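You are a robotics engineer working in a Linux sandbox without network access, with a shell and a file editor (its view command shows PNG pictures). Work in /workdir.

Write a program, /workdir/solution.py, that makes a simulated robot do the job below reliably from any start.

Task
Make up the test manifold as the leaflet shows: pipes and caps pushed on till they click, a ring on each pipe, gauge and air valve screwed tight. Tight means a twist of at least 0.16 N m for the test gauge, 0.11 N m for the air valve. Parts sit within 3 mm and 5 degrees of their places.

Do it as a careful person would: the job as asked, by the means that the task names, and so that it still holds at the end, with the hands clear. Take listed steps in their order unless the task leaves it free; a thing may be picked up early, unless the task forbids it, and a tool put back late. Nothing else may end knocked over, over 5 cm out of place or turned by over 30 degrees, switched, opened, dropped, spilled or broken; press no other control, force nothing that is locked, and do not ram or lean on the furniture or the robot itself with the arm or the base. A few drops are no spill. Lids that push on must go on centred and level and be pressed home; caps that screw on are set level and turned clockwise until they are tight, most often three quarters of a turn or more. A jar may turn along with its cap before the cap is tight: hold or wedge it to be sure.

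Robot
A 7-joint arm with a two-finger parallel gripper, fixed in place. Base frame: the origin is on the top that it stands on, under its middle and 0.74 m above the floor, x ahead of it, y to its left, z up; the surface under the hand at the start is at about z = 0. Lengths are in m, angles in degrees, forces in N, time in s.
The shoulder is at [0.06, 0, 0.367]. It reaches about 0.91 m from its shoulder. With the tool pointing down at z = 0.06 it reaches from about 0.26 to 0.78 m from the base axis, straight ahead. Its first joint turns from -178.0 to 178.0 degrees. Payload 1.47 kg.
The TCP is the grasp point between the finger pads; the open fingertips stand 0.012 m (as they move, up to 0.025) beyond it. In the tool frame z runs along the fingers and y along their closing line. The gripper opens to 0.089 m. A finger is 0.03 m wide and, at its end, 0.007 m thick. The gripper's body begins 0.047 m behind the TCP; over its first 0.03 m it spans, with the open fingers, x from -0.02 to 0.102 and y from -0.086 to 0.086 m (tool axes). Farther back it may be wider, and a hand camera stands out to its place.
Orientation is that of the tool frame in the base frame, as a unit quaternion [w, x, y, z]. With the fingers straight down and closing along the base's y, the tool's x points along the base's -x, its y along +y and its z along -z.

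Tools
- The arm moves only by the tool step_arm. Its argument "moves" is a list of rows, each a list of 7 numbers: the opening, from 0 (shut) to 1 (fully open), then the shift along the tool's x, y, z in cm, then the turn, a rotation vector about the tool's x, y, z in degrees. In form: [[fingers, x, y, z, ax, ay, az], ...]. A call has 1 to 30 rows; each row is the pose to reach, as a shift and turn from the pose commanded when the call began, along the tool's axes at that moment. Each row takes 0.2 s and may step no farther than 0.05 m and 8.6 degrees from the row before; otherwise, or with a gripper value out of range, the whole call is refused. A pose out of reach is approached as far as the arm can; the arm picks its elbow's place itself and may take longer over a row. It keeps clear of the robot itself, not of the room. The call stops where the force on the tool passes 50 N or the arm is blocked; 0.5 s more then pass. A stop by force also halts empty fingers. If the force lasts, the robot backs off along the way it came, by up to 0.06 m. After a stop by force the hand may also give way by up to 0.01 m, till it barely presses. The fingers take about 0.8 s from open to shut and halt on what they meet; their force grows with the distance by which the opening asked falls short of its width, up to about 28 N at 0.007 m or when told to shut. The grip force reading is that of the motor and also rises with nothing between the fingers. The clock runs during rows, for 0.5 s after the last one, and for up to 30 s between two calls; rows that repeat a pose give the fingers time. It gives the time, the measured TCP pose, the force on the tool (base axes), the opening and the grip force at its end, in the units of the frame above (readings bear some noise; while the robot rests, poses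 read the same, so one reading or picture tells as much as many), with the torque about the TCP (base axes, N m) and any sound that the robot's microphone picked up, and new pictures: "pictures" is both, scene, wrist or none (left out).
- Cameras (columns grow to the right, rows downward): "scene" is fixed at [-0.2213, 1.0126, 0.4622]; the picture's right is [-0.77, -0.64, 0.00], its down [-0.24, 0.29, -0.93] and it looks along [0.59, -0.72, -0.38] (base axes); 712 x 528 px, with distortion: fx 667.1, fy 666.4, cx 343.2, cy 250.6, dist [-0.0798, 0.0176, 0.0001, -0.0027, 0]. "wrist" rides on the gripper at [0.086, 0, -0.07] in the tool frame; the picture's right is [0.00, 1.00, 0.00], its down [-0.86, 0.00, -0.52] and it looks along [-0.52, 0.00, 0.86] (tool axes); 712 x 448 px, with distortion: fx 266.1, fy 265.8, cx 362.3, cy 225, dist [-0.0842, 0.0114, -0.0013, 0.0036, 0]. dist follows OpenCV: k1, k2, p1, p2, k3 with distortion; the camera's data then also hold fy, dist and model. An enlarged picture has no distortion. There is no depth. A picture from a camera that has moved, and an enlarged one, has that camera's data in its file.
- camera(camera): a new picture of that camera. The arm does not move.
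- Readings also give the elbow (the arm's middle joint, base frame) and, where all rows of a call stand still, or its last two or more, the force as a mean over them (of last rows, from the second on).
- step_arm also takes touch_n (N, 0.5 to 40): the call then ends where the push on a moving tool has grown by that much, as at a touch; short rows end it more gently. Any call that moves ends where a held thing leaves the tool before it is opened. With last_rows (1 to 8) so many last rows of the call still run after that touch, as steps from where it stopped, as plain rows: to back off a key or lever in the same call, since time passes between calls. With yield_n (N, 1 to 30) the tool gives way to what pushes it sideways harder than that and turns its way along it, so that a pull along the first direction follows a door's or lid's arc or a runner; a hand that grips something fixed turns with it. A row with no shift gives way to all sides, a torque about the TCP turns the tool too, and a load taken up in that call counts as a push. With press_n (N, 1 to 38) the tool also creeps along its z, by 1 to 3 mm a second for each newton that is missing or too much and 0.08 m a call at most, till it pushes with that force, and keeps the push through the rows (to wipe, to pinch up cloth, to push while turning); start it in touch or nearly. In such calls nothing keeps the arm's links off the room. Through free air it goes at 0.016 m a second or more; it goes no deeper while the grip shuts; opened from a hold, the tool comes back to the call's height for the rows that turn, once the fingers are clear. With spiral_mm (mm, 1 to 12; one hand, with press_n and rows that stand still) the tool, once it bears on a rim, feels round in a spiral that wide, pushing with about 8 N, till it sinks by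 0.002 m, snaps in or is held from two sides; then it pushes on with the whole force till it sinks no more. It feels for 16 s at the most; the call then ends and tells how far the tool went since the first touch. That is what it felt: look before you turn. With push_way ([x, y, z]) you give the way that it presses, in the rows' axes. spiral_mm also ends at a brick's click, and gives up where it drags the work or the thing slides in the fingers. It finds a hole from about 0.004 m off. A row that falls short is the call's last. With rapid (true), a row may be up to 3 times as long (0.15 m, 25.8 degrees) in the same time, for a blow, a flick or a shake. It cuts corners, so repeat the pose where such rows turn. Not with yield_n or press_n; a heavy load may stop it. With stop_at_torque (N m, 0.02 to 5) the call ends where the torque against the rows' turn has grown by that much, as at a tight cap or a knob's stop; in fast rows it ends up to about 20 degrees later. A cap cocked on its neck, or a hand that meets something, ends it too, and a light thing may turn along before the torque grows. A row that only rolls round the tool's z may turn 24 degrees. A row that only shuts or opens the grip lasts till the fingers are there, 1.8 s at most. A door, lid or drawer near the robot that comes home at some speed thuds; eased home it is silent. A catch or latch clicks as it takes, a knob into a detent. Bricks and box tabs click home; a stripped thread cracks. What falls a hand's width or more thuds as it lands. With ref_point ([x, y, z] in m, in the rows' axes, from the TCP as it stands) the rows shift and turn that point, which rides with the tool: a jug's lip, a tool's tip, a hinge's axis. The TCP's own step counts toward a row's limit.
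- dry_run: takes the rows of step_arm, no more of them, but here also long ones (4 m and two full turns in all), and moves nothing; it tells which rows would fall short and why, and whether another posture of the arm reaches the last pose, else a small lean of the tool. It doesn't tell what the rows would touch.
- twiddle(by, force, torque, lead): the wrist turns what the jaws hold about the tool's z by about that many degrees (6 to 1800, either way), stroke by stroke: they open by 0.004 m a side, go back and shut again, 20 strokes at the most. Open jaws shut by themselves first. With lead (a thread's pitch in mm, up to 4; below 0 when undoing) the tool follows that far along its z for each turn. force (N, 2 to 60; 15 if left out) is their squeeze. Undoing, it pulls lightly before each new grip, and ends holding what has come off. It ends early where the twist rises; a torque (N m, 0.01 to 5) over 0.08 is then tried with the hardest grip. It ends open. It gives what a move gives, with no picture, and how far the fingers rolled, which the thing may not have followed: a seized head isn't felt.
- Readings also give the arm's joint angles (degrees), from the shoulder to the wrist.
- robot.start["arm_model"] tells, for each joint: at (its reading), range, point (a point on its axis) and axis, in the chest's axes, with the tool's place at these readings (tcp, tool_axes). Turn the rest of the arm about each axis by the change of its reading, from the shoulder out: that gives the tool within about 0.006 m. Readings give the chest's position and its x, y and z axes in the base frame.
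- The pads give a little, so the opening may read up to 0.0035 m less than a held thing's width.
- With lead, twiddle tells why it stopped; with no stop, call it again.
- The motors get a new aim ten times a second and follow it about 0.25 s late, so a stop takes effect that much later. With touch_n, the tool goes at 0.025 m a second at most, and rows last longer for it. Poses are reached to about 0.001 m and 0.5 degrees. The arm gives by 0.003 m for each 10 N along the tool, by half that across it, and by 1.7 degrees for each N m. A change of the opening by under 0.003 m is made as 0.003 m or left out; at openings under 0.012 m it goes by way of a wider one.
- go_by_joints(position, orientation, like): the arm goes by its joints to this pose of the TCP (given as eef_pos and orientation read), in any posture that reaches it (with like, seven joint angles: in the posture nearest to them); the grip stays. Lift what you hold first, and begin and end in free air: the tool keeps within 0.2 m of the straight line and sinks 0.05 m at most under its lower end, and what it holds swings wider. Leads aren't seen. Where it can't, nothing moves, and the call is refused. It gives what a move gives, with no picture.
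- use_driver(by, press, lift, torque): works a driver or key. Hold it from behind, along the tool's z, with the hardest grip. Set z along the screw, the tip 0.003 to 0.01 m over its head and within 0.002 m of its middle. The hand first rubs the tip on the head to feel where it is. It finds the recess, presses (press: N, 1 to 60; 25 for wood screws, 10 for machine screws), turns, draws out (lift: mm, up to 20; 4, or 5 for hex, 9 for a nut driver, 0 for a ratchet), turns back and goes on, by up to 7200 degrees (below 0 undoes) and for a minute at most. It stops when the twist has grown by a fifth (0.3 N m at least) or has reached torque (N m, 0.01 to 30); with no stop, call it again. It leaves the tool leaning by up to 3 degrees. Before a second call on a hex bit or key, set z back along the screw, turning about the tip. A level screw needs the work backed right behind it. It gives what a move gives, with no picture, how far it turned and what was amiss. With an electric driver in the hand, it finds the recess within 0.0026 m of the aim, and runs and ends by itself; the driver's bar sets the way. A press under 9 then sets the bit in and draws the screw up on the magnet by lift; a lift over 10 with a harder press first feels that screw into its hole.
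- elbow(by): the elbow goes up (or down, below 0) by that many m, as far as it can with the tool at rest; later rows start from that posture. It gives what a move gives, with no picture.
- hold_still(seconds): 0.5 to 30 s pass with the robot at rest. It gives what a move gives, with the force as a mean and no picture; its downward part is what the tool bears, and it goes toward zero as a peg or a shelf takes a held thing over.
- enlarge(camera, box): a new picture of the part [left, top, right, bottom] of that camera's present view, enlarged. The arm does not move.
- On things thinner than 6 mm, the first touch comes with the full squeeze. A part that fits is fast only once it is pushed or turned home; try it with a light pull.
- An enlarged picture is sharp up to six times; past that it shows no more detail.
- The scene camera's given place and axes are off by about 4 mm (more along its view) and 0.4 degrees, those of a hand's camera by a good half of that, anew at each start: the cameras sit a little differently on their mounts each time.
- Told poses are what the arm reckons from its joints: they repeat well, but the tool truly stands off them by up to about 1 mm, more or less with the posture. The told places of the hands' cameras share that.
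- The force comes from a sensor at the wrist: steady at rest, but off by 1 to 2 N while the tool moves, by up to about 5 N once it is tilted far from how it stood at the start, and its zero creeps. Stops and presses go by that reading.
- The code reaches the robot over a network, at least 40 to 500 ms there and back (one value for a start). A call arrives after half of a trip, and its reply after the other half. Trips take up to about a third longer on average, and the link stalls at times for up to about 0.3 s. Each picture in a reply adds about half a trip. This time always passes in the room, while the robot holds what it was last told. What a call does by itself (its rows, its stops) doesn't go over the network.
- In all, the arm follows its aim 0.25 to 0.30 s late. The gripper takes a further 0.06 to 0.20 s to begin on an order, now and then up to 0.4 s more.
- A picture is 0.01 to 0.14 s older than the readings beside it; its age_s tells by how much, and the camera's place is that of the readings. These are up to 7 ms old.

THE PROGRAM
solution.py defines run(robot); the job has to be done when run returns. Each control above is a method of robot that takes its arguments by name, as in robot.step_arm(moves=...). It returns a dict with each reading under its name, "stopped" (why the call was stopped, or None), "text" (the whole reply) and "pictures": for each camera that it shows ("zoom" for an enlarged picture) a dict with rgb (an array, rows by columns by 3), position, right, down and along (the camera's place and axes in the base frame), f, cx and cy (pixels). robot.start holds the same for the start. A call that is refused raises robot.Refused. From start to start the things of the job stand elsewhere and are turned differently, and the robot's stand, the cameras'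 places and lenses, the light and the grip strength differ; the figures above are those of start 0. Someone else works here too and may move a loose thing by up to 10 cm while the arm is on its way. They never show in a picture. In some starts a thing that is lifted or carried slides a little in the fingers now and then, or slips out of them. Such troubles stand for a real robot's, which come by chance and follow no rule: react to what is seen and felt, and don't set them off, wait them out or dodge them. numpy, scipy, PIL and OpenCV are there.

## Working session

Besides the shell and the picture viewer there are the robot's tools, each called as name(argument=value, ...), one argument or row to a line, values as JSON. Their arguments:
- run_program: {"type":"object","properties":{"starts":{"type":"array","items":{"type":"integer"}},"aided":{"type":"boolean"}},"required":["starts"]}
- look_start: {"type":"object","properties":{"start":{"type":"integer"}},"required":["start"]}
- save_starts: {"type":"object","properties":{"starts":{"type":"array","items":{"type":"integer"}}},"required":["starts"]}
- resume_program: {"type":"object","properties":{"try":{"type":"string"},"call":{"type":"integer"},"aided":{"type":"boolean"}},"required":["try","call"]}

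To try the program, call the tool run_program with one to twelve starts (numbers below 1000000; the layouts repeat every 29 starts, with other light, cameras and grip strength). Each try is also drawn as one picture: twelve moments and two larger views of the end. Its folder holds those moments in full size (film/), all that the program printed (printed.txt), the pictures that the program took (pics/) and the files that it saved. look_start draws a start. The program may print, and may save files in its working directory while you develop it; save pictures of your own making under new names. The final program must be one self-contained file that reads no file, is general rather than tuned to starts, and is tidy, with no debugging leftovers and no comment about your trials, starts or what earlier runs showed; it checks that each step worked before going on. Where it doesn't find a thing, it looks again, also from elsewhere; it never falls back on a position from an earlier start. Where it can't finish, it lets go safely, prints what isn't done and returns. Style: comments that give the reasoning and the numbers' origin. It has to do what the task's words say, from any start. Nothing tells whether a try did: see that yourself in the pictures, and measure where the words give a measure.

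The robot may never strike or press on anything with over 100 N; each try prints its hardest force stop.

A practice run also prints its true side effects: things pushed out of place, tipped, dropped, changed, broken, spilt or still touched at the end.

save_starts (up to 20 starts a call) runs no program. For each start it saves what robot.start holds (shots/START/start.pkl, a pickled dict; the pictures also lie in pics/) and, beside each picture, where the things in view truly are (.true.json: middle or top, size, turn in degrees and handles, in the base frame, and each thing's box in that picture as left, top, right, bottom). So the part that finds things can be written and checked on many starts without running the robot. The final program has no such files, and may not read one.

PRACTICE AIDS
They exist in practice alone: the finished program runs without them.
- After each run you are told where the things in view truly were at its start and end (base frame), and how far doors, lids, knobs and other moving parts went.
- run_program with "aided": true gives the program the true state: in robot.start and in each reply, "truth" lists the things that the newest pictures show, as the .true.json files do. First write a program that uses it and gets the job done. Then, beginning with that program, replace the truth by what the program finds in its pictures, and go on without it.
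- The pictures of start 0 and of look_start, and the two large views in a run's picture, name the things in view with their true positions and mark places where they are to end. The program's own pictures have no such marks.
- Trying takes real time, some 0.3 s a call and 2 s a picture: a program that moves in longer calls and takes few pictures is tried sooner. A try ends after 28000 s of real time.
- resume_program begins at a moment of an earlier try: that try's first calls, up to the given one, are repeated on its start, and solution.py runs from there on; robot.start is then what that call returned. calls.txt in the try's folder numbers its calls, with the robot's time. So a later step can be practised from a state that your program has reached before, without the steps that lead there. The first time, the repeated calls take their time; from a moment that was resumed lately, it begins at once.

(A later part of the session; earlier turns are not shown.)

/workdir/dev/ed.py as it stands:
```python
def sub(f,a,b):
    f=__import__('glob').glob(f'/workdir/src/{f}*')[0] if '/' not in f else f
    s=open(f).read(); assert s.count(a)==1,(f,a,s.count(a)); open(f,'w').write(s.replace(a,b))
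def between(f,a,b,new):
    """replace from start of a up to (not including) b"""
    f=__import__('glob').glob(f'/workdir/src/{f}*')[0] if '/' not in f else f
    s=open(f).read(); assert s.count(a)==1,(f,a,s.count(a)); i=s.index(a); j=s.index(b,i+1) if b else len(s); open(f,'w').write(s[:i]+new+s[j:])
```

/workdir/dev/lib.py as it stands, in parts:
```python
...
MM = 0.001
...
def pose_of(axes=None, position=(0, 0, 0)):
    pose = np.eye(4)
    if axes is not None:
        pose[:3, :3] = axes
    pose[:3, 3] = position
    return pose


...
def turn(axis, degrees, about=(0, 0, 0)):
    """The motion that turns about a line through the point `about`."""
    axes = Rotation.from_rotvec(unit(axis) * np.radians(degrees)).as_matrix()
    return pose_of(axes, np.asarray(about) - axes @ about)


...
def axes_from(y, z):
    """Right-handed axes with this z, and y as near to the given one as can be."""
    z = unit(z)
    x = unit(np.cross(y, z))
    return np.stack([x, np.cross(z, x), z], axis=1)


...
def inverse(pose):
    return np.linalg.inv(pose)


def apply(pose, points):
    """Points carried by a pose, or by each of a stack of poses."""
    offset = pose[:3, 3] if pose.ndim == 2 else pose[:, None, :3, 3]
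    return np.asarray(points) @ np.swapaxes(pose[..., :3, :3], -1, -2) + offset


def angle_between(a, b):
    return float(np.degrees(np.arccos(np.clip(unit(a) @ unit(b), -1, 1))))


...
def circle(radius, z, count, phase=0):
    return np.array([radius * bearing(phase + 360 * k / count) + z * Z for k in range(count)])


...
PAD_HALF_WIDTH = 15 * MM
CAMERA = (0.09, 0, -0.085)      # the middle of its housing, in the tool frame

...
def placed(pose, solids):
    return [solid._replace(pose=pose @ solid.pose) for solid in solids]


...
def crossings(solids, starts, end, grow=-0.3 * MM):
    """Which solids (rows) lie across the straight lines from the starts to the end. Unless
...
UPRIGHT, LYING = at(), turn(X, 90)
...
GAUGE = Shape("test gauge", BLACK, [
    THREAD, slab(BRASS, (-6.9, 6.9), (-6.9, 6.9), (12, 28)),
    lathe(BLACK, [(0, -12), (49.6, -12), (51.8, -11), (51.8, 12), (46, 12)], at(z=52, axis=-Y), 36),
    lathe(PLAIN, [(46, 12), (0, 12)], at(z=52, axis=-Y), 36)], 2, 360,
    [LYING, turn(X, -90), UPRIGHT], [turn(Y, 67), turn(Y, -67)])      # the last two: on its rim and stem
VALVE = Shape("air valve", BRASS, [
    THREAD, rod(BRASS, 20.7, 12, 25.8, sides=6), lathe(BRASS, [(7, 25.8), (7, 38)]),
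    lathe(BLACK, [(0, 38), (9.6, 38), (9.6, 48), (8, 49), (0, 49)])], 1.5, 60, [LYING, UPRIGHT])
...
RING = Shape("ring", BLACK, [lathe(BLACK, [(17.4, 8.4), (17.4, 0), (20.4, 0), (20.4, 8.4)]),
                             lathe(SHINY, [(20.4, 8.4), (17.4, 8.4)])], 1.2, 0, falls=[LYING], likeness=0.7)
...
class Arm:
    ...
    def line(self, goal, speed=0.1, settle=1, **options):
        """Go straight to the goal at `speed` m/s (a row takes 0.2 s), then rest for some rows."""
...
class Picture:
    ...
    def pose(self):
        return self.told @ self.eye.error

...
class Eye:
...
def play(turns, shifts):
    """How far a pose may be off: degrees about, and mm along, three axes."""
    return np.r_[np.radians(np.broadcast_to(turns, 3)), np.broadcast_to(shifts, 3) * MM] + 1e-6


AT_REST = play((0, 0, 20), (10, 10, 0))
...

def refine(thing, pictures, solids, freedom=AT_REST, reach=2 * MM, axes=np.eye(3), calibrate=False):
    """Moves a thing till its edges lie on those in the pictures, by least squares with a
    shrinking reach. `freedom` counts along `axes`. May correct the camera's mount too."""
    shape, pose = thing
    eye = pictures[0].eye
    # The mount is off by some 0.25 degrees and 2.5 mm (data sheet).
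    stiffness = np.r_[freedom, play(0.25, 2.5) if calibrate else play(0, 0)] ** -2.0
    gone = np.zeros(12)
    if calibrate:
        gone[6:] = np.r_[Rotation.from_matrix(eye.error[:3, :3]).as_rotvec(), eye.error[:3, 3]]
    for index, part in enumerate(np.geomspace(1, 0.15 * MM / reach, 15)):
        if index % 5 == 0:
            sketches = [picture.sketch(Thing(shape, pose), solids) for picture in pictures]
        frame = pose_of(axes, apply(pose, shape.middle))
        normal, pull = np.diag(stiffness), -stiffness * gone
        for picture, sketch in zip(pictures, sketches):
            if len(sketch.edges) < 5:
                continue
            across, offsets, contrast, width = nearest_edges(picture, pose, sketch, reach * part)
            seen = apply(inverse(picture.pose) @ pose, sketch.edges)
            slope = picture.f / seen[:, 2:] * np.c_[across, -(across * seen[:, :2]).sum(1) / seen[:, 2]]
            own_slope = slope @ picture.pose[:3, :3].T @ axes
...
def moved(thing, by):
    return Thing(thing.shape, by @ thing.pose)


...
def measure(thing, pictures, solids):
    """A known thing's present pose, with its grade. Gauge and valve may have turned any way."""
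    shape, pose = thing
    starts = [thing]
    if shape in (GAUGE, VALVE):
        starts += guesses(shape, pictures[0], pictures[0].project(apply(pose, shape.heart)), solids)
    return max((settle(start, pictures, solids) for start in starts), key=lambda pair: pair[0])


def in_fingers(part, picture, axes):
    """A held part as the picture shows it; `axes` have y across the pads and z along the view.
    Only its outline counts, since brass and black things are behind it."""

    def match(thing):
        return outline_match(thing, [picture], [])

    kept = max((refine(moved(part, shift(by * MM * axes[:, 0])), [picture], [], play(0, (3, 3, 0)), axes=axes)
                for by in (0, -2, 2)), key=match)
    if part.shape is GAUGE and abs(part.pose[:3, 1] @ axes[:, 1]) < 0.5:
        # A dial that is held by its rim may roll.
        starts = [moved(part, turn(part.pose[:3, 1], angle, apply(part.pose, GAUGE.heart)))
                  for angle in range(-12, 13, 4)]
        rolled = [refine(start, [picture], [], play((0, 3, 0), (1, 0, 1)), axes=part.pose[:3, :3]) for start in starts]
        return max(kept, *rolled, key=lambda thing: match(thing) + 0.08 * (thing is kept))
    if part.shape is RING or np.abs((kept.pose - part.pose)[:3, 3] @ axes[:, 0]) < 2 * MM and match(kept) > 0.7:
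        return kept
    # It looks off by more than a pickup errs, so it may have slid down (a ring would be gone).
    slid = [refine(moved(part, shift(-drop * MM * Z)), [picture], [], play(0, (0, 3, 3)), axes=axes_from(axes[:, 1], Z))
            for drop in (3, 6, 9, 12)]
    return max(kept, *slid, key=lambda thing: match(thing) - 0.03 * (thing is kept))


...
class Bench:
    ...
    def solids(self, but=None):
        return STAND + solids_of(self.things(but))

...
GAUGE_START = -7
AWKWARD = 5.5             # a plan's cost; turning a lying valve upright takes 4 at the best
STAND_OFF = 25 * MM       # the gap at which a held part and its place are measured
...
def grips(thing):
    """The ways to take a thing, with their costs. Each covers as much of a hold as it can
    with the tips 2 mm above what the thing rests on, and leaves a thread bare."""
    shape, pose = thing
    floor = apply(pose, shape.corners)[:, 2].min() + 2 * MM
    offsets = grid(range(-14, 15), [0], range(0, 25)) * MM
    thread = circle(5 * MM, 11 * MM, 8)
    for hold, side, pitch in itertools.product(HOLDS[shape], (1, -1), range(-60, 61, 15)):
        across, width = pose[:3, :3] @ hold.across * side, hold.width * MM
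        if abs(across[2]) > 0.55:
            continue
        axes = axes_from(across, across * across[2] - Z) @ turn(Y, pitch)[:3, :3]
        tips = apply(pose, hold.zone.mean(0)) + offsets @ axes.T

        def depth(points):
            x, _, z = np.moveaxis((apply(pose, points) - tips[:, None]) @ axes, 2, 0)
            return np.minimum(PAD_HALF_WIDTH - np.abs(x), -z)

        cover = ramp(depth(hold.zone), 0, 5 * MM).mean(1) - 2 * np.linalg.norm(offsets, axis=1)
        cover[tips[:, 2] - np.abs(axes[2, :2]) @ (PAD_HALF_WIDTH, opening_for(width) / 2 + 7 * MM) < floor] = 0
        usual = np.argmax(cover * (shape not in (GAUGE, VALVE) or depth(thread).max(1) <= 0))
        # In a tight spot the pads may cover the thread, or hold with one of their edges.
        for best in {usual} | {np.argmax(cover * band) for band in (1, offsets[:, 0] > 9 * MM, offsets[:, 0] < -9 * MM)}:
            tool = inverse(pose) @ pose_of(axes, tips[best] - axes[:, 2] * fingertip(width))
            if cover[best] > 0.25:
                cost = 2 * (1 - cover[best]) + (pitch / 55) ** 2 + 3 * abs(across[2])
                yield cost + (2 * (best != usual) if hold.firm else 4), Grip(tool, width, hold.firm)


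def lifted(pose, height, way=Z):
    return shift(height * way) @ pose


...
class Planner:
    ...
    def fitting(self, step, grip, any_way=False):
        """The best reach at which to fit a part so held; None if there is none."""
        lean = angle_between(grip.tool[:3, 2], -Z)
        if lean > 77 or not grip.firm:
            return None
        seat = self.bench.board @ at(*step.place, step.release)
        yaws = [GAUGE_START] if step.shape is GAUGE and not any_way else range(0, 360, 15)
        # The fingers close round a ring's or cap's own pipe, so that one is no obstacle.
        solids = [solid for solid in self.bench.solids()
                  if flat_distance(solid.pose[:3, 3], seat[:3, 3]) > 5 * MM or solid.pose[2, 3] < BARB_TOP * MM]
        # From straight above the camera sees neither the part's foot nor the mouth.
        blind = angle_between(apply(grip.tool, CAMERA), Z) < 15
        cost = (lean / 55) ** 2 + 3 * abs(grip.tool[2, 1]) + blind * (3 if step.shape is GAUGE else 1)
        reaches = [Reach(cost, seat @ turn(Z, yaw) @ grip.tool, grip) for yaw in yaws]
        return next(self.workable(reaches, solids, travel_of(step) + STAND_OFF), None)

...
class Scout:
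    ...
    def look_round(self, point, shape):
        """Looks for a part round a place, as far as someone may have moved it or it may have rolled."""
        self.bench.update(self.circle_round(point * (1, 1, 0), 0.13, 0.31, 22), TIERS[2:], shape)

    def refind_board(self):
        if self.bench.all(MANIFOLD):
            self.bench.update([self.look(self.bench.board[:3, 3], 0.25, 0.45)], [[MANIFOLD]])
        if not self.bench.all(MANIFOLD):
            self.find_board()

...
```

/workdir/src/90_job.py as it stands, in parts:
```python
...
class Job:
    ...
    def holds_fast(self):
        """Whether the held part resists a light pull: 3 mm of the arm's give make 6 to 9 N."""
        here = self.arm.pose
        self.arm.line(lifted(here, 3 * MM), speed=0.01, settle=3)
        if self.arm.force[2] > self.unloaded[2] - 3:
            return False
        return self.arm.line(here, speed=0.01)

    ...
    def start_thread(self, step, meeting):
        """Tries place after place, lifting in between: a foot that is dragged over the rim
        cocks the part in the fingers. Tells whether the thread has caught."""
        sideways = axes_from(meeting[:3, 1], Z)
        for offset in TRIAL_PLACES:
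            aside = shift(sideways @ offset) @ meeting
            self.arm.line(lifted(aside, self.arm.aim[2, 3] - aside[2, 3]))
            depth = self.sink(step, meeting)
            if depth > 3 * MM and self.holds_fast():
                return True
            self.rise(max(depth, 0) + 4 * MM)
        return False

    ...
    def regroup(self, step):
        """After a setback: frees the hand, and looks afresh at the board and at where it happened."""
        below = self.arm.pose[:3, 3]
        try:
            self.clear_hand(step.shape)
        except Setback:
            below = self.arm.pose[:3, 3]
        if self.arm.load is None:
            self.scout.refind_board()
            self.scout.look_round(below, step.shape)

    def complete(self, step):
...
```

View /workdir/tmp/a.png

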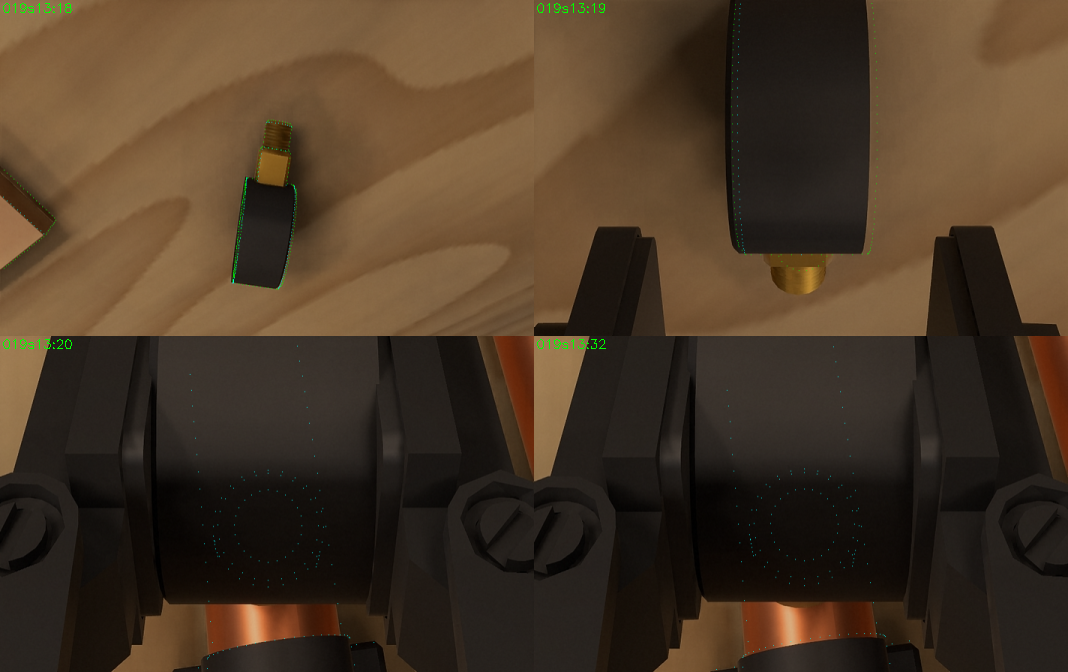

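```bash
cd /workdir && PYTHONPATH=dev python - <<'E'
from ed import *
sub('35','''[LYING, turn(X, -90), UPRIGHT], [turn(Y, 67), turn(Y, -67)])      # the last two: on its rim and stem''','''[LYING, turn(X, -90), UPRIGHT], [turn(Y, angle) for angle in (67, -67, 75, -75)])      # on its rim''')
sub('70','''        # From straight above the camera sees neither the part's foot nor the mouth.
        blind = angle_between(apply(grip.tool, CAMERA), Z) < 15
        cost = (lean / 55) ** 2 + 3 * abs(grip.tool[2, 1]) + blind * (3 if step.shape is GAUGE else 1)
''','''        if step.shape in THREADED:
            solids += placed(turn(Z, FIRST_TURN, seat[:3, 3]), solids)
        # The camera should see the mouth past the part, and a gauge's stem past its dial.
        lens = apply(grip.tool, LENS)
        hidden = crossings(step.shape.solids, circle(8 * MM, -STAND_OFF, 8), lens).any(0).mean()
        if step.shape is GAUGE:
            hidden += 4 * crossings(GAUGE.solids[2:], circle(6 * MM, 6 * MM, 8), lens).any(0).mean()
        cost = (lean / 55) ** 2 + 3 * abs(grip.tool[2, 1]) + hidden
''')
sub('70','''AWKWARD = 5.5 ''','''FIRST_TURN = 10           # a thread that is only set in comes out at 3 N; turned this far, it holds 10
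AWKWARD = 5.5 ''')
sub('70','shape not in (GAUGE, VALVE) or','shape not in THREADED or')
sub('55','if shape in (GAUGE, VALVE):','if shape in THREADED:')
sub('35','KIT = {','THREADED = GAUGE, VALVE\nKIT = {')
sub('20','''CAMERA = (0.09, 0, -0.085)      # the middle of its housing, in the tool frame''','''LENS, CAMERA = (0.086, 0, -0.07), (0.09, 0, -0.085)     # in the tool frame: eye point, housing's middle''')
between('55','    if part.shape is GAUGE and abs(part.pose','    if part.shape is RING or','''    if part.shape is GAUGE:
        # The dial may roll about its own axis, or swing about the closing line.
        heart, turned = apply(part.pose, GAUGE.heart), []
        for axis, angle in itertools.product((part.pose[:3, 1], axes[:, 1]), range(-12, 13, 4)):
            turned.append(refine(moved(part, turn(axis, angle, heart)), [picture], [], play((0, 3, 0), 1),
                                 axes=axes_from(axis, Z), pivot=GAUGE.heart))
        return max(kept, *turned, key=lambda thing: match(thing) + 0.08 * (thing is kept))
''')
sub('55','''def refine(thing, pictures, solids, freedom=AT_REST, reach=2 * MM, axes=np.eye(3), calibrate=False):''','''def refine(thing, pictures, solids, freedom=AT_REST, reach=2 * MM, axes=np.eye(3), calibrate=False):''')
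sub('55',''',
                                 axes=axes_from(axis, Z), pivot=GAUGE.heart))''',''',
                                 axes=axes_from(axis, Z)))''')
sub('55','frame = pose_of(axes, apply(pose, shape.middle))','frame = pose_of(axes, apply(pose, shape.heart))')
sub('90','''            if depth > 3 * MM and self.holds_fast():
                return True
            self.rise''','''            if depth > 4 * MM:
                unturned = self.arm.aim
                foot = (self.arm.pose @ inverse(self.grip.tool))[:3, 3]
                self.arm.line(turn(Z, -FIRST_TURN, foot) @ lifted(unturned, -MM), speed=0.02)
                if self.holds_fast():
                    return True
                self.arm.line(turn(Z, 2, foot) @ unturned, speed=0.02)
            self.rise''')
sub('90','''        """Whether the held part resists a light pull: 3 mm of the arm's give make 6 to 9 N."""
        here = self.arm.pose
''','''        """Whether the held part resists a light pull: 3 mm of the arm's give make 6 to 9 N."""
        here = self.arm.pose
''')
sub('90','''            self.scout.refind_board()
            self.scout.look_round(below, step.shape)
''','''            self.scout.refind_board()
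            self.scout.look_round(below, step.shape)
''')
E
sed -n '/def regroup/,/def let_go/p' src/90_job.py; cat dev/inh.py
```

```text
    def regroup(self, step):
        """After a setback: frees the hand, and looks afresh at the board and at where it happened."""
        below = self.arm.pose[:3, 3]
        try:
            self.clear_hand(step.shape)
        except Setback:
            below = self.arm.pose[:3, 3]
        if self.arm.load is None:
            self.scout.refind_board()
            self.scout.look_round(below, step.shape)

    def complete(self, step):
        for _ in range(8):
            try:
                if step not in self.bench.fitted:
                    if self.arm.load is None:
                        self.fetch(step)
                    self.set_on(step)
                if self.secure(step):
                    return
                raise Setback(f"the {step.shape.name} does not sit right")
            except Setback as trouble:
                print(f"{step.shape.name}: {trouble}")
                with contextlib.suppress(Setback):
                    self.regroup(step)
        raise Setback(f"the {step.shape.name} could not be fitted")

    def let_go(self):
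"""inh.py run...: redo sight_in on logged pictures"""
from log import *
import re,collections
R=collections.defaultdict(list);om=lib.outline_match
for r in sys.argv[1:]:
    L=Log(r.replace('s','_start'));mode=None
    for l in open(L.dir+'/trace.txt'):
        m=re.search(r'> sight_in \[([a-z ]+) \((-?\d+), (-?\d+)',l)
        if m: sh=SH[m[1]];step=[s for s in STEPS if s.shape is sh and s.place==(int(m[2]),int(m[3]))][0];mode=1
        m=re.search(r'\. pic (\d+)',l)
        if m and mode:
            mode=None;i=int(m[1]);p=L.pic(i);S=Scout.__new__(Scout);S.bench=L.bench(i);S.arm=L.arm;L.arm.pose=L.P[i]['tool'];S.eye=L.eye;L.eye.shoot=lambda x:p
            held=inverse(L.P[i]['grip'][0]);O=[]
            def o(t,*a): v=om(t,*a);O.append((t,v));return v
            lib.outline_match=o
            try: P,mouth=S.sight_in(step,held)
            except Setback as e: print(r,i,e,round(O[-1][1],2));continue
            T=[t for t in L.P[i]['truth'] or [] if NAMES.get(t['name']) is sh and np.linalg.norm(apply(P,sh.middle)-t['centre'])<.03]
            for t,v in O[-2:]:
                if t.pose is P: R['part',sh.name[-5:]].append((round(float(v),2),f'{r}:{i}'))
            if O[-1][0].pose is not P: R['host',sh.name[-5:]].append((round(float(O[-1][1]),2),f'{r}:{i}'))
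            if T:
                e=(T[0]['centre']-apply(P,sh.middle))*1000;tl=angle_between(P[:3,2],Z)
                if np.abs(e).max()>2 or abs(tl-T[0]['tilt'])>1.5 or tl>1.5: print(r,i,sh.name,e.round(1),'tilt',T[0]['tilt'],round(tl,1))
for k,v in sorted(R.items()): v=sorted(set(v));print(*k,len(v),*[f'{a} {b[3:]};' for a,b in v[:3]],'med',np.median([a for a,b in v]).round(2))
```

```bash
cd /workdir && ls && wc -l src/*.py
```

```text
build.sh
dev
mont.py
pics
runs
short.sh
shots
solution.py
src
start0
tmp
tr.sh
two.sh
    29 src/00_head.py
    90 src/10_geom.py
   132 src/20_kin.py
    79 src/30_world.py
   160 src/35_shapes.py
   214 src/40_arm.py
   156 src/50_eye.py
   225 src/55_fit.py
   133 src/60_bench.py
   203 src/70_plan.py
   199 src/80_scout.py
   320 src/90_job.py
  1940 total
```

```bash
cd /workdir && cat src/90_job.py
```

```text
# ---------------------------------------------------------------- the job

TIGHT = {GAUGE: 0.16, VALVE: 0.11}      # N m, from the task
# For screwing, a part is taken from above: (closing line, width, height of the tips on the
# part, opening that lets the fingers go round it), in mm.
SCREW_HOLDS = {GAUGE: (Y, 24, 44, 75), VALVE: (Y, 18, 15, 32)}
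PITCH = 1.41 * MM                       # 18 threads an inch
# A thread finds its port from 1 mm off. The picture is twice as sure across the pads (y) as along them.
TRIAL_PLACES = MM * np.array(sorted(((1.2 * (column + row / 2), row, 0) for row in (0, 1, -1) for column in range(-4, 5)),
                                    key=lambda place: np.hypot(place[0], 2 * place[1]))[:15])
FIRMEST = 38                            # push fits take up to 35 N; the arm stops at 50


class Job:
    def __init__(self, robot):
        self.scout = Scout(robot)
        self.arm, self.bench = self.scout.arm, self.scout.bench
        self.planner = Planner(self.arm, self.bench)
        self.grip = None        # how the part in the fingers is held
        self.source = None      # the reach at which it was taken
        self.unloaded = None    # the force reading just before a push, since its zero creeps
        self.is_home = False    # whether the last push took its part home

    def come_over(self, reach, rise):
        """Goes to the top of a reach's way, in a posture that also gets to its bottom."""
        top, bottom = (lifted(reach.tool, height, reach.way) for height in (rise, -5 * MM))
        found = self.arm.posture_for([top, bottom])
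        if not found:
            raise Setback("a pose is out of reach")
        self.arm.travel(top, found[0])

    def rise(self, height, way=Z):
        """Straight out, after which the arm is free and its reading is its aim."""
        self.arm.nudge(height * way, speed=0.06)
        self.arm.aim = self.arm.pose

    def feel_down(self, tool):
        """Down to a pose unless something is in the way. A stop takes effect 0.25 s
        late, which at this speed adds 7 N."""
        return self.arm.line(tool, speed=0.008, touch_n=4)

    # -- taking and leaving parts

    def pick(self, part, reach):
        shape, grip, rise = part.shape, reach.grip, rise_of(part.shape)
        self.arm.jaws(opening_for(grip.width))
        self.planner.failed.append(reach.tool)
        self.come_over(reach, rise)
        tool = self.scout.confirm(part).pose @ inverse(part.pose) @ reach.tool
        self.arm.line(lifted(tool, rise, reach.way))
        self.bench.replace(part, None)
        try:
            if not self.arm.line(tool, touch_n=5):
                raise Setback(f"the hand was stopped on its way down to the {shape.name}")
            if not self.arm.squeeze(grip.width):
                self.arm.jaws(opening_for(grip.width))
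                raise Setback(f"the fingers did not close on the {shape.name}")
            self.planner.failed.pop()
            self.grip = grip._replace(tool=grip.tool @ inverse(tool) @ self.arm.pose)
            self.source = reach._replace(tool=tool)
            self.arm.load = np.c_[apply(inverse(grip.tool), shape.spots[:40]), np.full(40, 5 * MM)]
        finally:
            self.rise(rise, reach.way)

    def put_down(self, shape, reach):
        self.come_over(reach, rise_of(shape))
        if self.arm.line(lifted(reach.tool, 15 * MM), touch_n=5):
            self.feel_down(lifted(reach.tool, -2 * MM))
        self.arm.jaws(opening_for(reach.grip.width))
        self.bench.loose.append(Thing(shape, reach.tool @ inverse(reach.grip.tool)))
        self.rise(rise_of(shape))

    def fetch(self, step):
        """Ends with the step's part in the fingers, held so that it can be fitted."""
        for _ in range(3):
            for part in self.scout.locate(step.shape):
                pickup, lay_down = self.planner.plan(part, step)
                if pickup:
                    break
            else:
                raise Setback(f"no {step.shape.name} is found that the hand can take")
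            self.pick(part, pickup)
            if not lay_down:
                return
            self.put_down(step.shape, lay_down)
        raise Setback(f"the {step.shape.name} does not come to lie so that it can be fitted")

    # -- fitting

    def line_up(self, step):
        """Sets the held part upright over its place. Gives the tool pose at which they meet."""
        for _ in range(4):
            part, mouth = self.scout.sight_in(step, inverse(self.grip.tool))
            self.grip = self.grip._replace(tool=inverse(part) @ self.arm.pose)
            foot, axis = part[:3, 3], part[:3, 2]
            meeting = shift(mouth - foot) @ swing(axis, Z, foot) @ self.arm.pose
            self.arm.line(lifted(meeting, STAND_OFF), speed=0.05)
            if flat_distance(mouth, foot) < 2.5 * MM and angle_between(axis, Z) < 2.5:
                return meeting
        raise Setback(f"the {step.shape.name} cannot be lined up")

    def holds_fast(self):
        """Whether the held part resists a light pull: 3 mm of the arm's give make 6 to 9 N."""
        here = self.arm.pose
        self.arm.line(lifted(here, 3 * MM), speed=0.01, settle=3)
        if self.arm.force[2] > self.unloaded[2] - 3:
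            return False
        return self.arm.line(here, speed=0.01)

    def sink(self, step, meeting):
        """Feels down past the pose at which the parts meet, and tells how deep it got. If the
        part rubs on the mouth's edge, the hand gives way, and a second go takes it in."""
        for _ in range(2):
            self.feel_down(lifted(self.arm.aim, meeting[2, 3] - travel_of(step) - 2 * MM - self.arm.aim[2, 3]))
            depth = meeting[2, 3] - self.arm.pose[2, 3]
            if not MM < depth < 5.5 * MM:
                break
        return depth

    def start_thread(self, step, meeting):
        """Tries place after place, lifting in between: a foot that is dragged over the rim
        cocks the part in the fingers. Tells whether the thread has caught."""
        sideways = axes_from(meeting[:3, 1], Z)
        for offset in TRIAL_PLACES:
            aside = shift(sideways @ offset) @ meeting
            self.arm.line(lifted(aside, self.arm.aim[2, 3] - aside[2, 3]))
            depth = self.sink(step, meeting)
            if depth > 4 * MM:
                unturned = self.arm.aim
                foot = (self.arm.pose @ inverse(self.grip.tool))[:3, 3]
                self.arm.line(turn(Z, -FIRST_TURN, foot) @ lifted(unturned, -MM), speed=0.02)
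                if self.holds_fast():
                    return True
                self.arm.line(turn(Z, 2, foot) @ unturned, speed=0.02)
            self.rise(max(depth, 0) + 4 * MM)
        return False

    def slip_over(self, step, meeting, spiral):
        """Tells whether a pipe, ring or cap got onto its counterpart: it grips that, or has sunk
        farther than it may tip or slide in the fingers, and not gone so far aside as to miss it."""
        if self.sink(step, meeting) > 9 * MM:
            return True
        self.arm.follow([self.arm.aim] * 2, press_n=8, spiral_mm=spiral, push_way=(-self.arm.aim[2, :3]).tolist())
        if meeting[2, 3] - self.arm.pose[2, 3] > 9 * MM > flat_distance(meeting[:3, 3], self.arm.pose[:3, 3]):
            self.sink(step, meeting)
            return True
        self.rise(3 * MM)       # takes the push off
        return step.shape is not RING and self.holds_fast()

    def insert(self, step):
        """Gets the held part's foot into, or over, its mouth. Gives the tool pose at which they met."""
        fitting = self.planner.fitting(step, self.grip) or self.planner.fitting(step, self.grip, any_way=True)
        if not fitting:
            raise Setback(f"there is no room to fit the {step.shape.name} as it is held")
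        self.planner.failed.append(fitting.tool)
        self.come_over(fitting, travel_of(step) + STAND_OFF)
        # A ring that has missed is tipped in the fingers; it has to be laid down and taken anew.
        for spiral in (4,) if step.shape is RING else (4, 7):
            meeting = self.line_up(step)
            self.unloaded, self.arm.clicked = self.arm.force, False
            if self.start_thread(step, meeting) if step.shape in TIGHT else self.slip_over(step, meeting, spiral):
                self.planner.failed.pop()
                return lifted(self.arm.pose, meeting[2, 3] - self.arm.pose[2, 3])
            self.rise(meeting[2, 3] + STAND_OFF - self.arm.pose[2, 3])
            self.scout.check_board(Thing(step.shape, self.arm.pose @ inverse(self.grip.tool)))
        raise Setback(f"the {step.shape.name} does not go on")

    def push(self, lowest):
        """Bears down in steps of about 5 N while the TCP is above `lowest`. The part is home at a
        click, or at the firmest push. The arm also bends sideways, by 0.15 mm a newton (data sheet)."""
        for _ in range(20):
            load = self.arm.force - self.unloaded
            self.is_home = self.arm.clicked or load[2] > FIRMEST
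            if self.is_home or self.arm.pose[2, 3] < lowest:
                return
            self.arm.nudge(np.r_[0.15 * load[:2], -2] * MM, speed=0.005, settle=2)

    def set_on(self, step):
        """Puts the held part on, as far as the fingers' friction can take it, and lets go."""
        end = lifted(self.insert(step), -travel_of(step))
        if step.shape in (*PIPES, CAP):
            self.push(end[2, 3] - 3 * MM)
        self.bench.fitted[step] = Thing(step.shape, inverse(self.bench.board) @ end @ inverse(self.grip.tool))
        self.arm.line(self.arm.pose, speed=0.02)        # takes the push off
        self.arm.jaws(opening_for(self.grip.width))
        self.rise(travel_of(step) + 0.04)

    def press_home(self, part):
        """Presses on a part's top with the shut fingers, which cannot slide as a grip does."""
        top = apply(self.bench.board @ part.pose, 2 * part.shape.middle)
        self.arm.jaws(0)
        reaches = [Reach(0, pose_of(leaning(azimuth, 0), top + fingertip(0) * Z), Grip(None, 0))
                   for azimuth in range(0, 360, 30)]
        reach = next(self.planner.workable(reaches, STAND + solids_of(self.bench.loose), 0.04), None)
        if not reach:
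            raise Setback(f"the {part.shape.name} cannot be reached from above")
        self.come_over(reach, 0.04)
        self.arm.line(lifted(reach.tool, 6 * MM), settle=3, touch_n=4)
        self.unloaded, self.arm.clicked = self.arm.force, False
        self.feel_down(lifted(reach.tool, -3 * MM))
        self.push(reach.tool[2, 3] - 20 * MM)
        self.rise(0.05)

    def roll(self, degrees, pitch=0.0, pace=8, **options):
        """Turns clockwise about the tool's z, by `pace` degrees a row, following a thread."""
        angles = np.linspace(0, degrees, int(abs(degrees) / pace) + 2)[1:]
        poses = [self.arm.aim @ turn(Z, angle) @ shift(pitch * angle / 360 * Z) for angle in angles]
        return self.arm.follow(poses + poses[-1:] * 3, **options)

    def screw(self, step):
        """Turns a part in, by half turns, and tightens it to 1.6 times the twist that is asked."""
        across, width, height, wide = SCREW_HOLDS[step.shape]
        part = moved(self.bench.fitted[step], self.bench.board)
        part = moved(part, swing(part.pose[:3, 2], Z, part.pose[:3, 3]))
        grip = Grip(pose_of(axes_from(across, -Z), (height * MM + fingertip(width * MM)) * Z), width * MM)
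        self.arm.jaws(wide * MM)
        starts = []
        for angle in range(0, 360, min(step.shape.fold, 180)):
            tool = part.pose @ turn(Z, angle) @ grip.tool
            found = self.arm.posture_for([lifted(tool, 0.06), tool], lambda q: 2 * np.abs(q[:, 6] + 1))
            if found:
                starts.append((found[1], angle, tool, found[0]))
        if not starts:
            raise Setback(f"the {step.shape.name} cannot be reached from above")
        _, _, tool, posture = min(starts)
        self.arm.travel(lifted(tool, 0.06), posture)
        # Unless it stands as it should from here too, it is cocked, and counts as loose again.
        fitted = self.bench.fitted.pop(step)
        tool = self.scout.confirm(part).pose @ inverse(part.pose) @ tool
        self.bench.fitted[step] = fitted
        self.arm.line(lifted(tool, 0.06))
        if not self.arm.line(tool, touch_n=5):
            raise Setback(f"the hand met something on its way down to the {step.shape.name}")
        try:
            for _ in range(12):         # twice what the thread's three turns take
                self.arm.rest()
                unloaded = self.arm.torque[2]
                if not self.arm.squeeze(grip.width):
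                    raise Setback(f"the fingers did not close on the {step.shape.name}")
                stroke = min(180, 110 - np.degrees(self.arm.posture[6]))
                if not self.roll(stroke, PITCH, 6, stop_at_torque=0.09) or self.arm.torque[2] - unloaded > 0.08:
                    for _ in range(20):
                        self.roll(2, PITCH)
                        if self.arm.torque[2] - unloaded > 1.6 * TIGHT[step.shape]:
                            return
                self.arm.jaws(wide * MM)
                if self.arm.posture[6] > np.radians(20):
                    self.roll(-180, pace=18)
            del self.bench.fitted[step]
            raise Setback(f"the {step.shape.name} does not get tight")
        finally:
            self.arm.jaws(wide * MM)
            self.rise(0.07)

    def secure(self, step):
        """Makes a part that stands on its place fast. Tells whether it then sits as it should."""
        part = self.scout.inspect(step)
        if part and step.shape in TIGHT:
            self.screw(step)
            part = self.scout.inspect(step)
        elif part and step.shape is not RING and not self.is_home:
            self.press_home(part)
            part = self.is_home and self.scout.inspect(step)
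        return bool(part) and abs(part.pose[2, 3] - step.home * MM) < 3 * MM

    # -- the steps, and what is done when one fails

    def clear_hand(self, shape):
        """Gets the hand up and empty: a held part goes onto free bench, or else back where it was."""
        self.rise(np.clip(0.22 - self.arm.pose[2, 3], 0.01, 0.1))
        if self.arm.load is not None:
            self.put_down(shape, next(self.planner.lay_downs(shape, self.grip), self.source))

    def regroup(self, step):
        """After a setback: frees the hand, and looks afresh at the board and at where it happened."""
        below = self.arm.pose[:3, 3]
        try:
            self.clear_hand(step.shape)
        except Setback:
            below = self.arm.pose[:3, 3]
        if self.arm.load is None:
            self.scout.refind_board()
            self.scout.look_round(below, step.shape)

    def complete(self, step):
        for _ in range(8):
            try:
                if step not in self.bench.fitted:
                    if self.arm.load is None:
                        self.fetch(step)
                    self.set_on(step)
                if self.secure(step):
                    return
                raise Setback(f"the {step.shape.name} does not sit right")
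            except Setback as trouble:
                print(f"{step.shape.name}: {trouble}")
                with contextlib.suppress(Setback):
                    self.regroup(step)
        raise Setback(f"the {step.shape.name} could not be fitted")

    def let_go(self):
        """The last resort for a part that is still held: straight down till it touches, and open."""
        if self.arm.load is not None:
            self.feel_down(lifted(self.arm.pose, -self.arm.pose[2, 3]))
            self.arm.jaws(opening_for(self.grip.width))
            self.rise(0.1)


def run(robot):
    job, left = Job(robot), list(STEPS)
    try:
        job.scout.explore()
        while left:
            job.complete(left[0])
            left.pop(0)
        print("The manifold is made up.")
    except Setback as trouble:
        with contextlib.suppress(Setback):
            job.let_go()
        print(f"Stopped: {trouble}. Not done: {', '.join(step.shape.name for step in left)}.")
```

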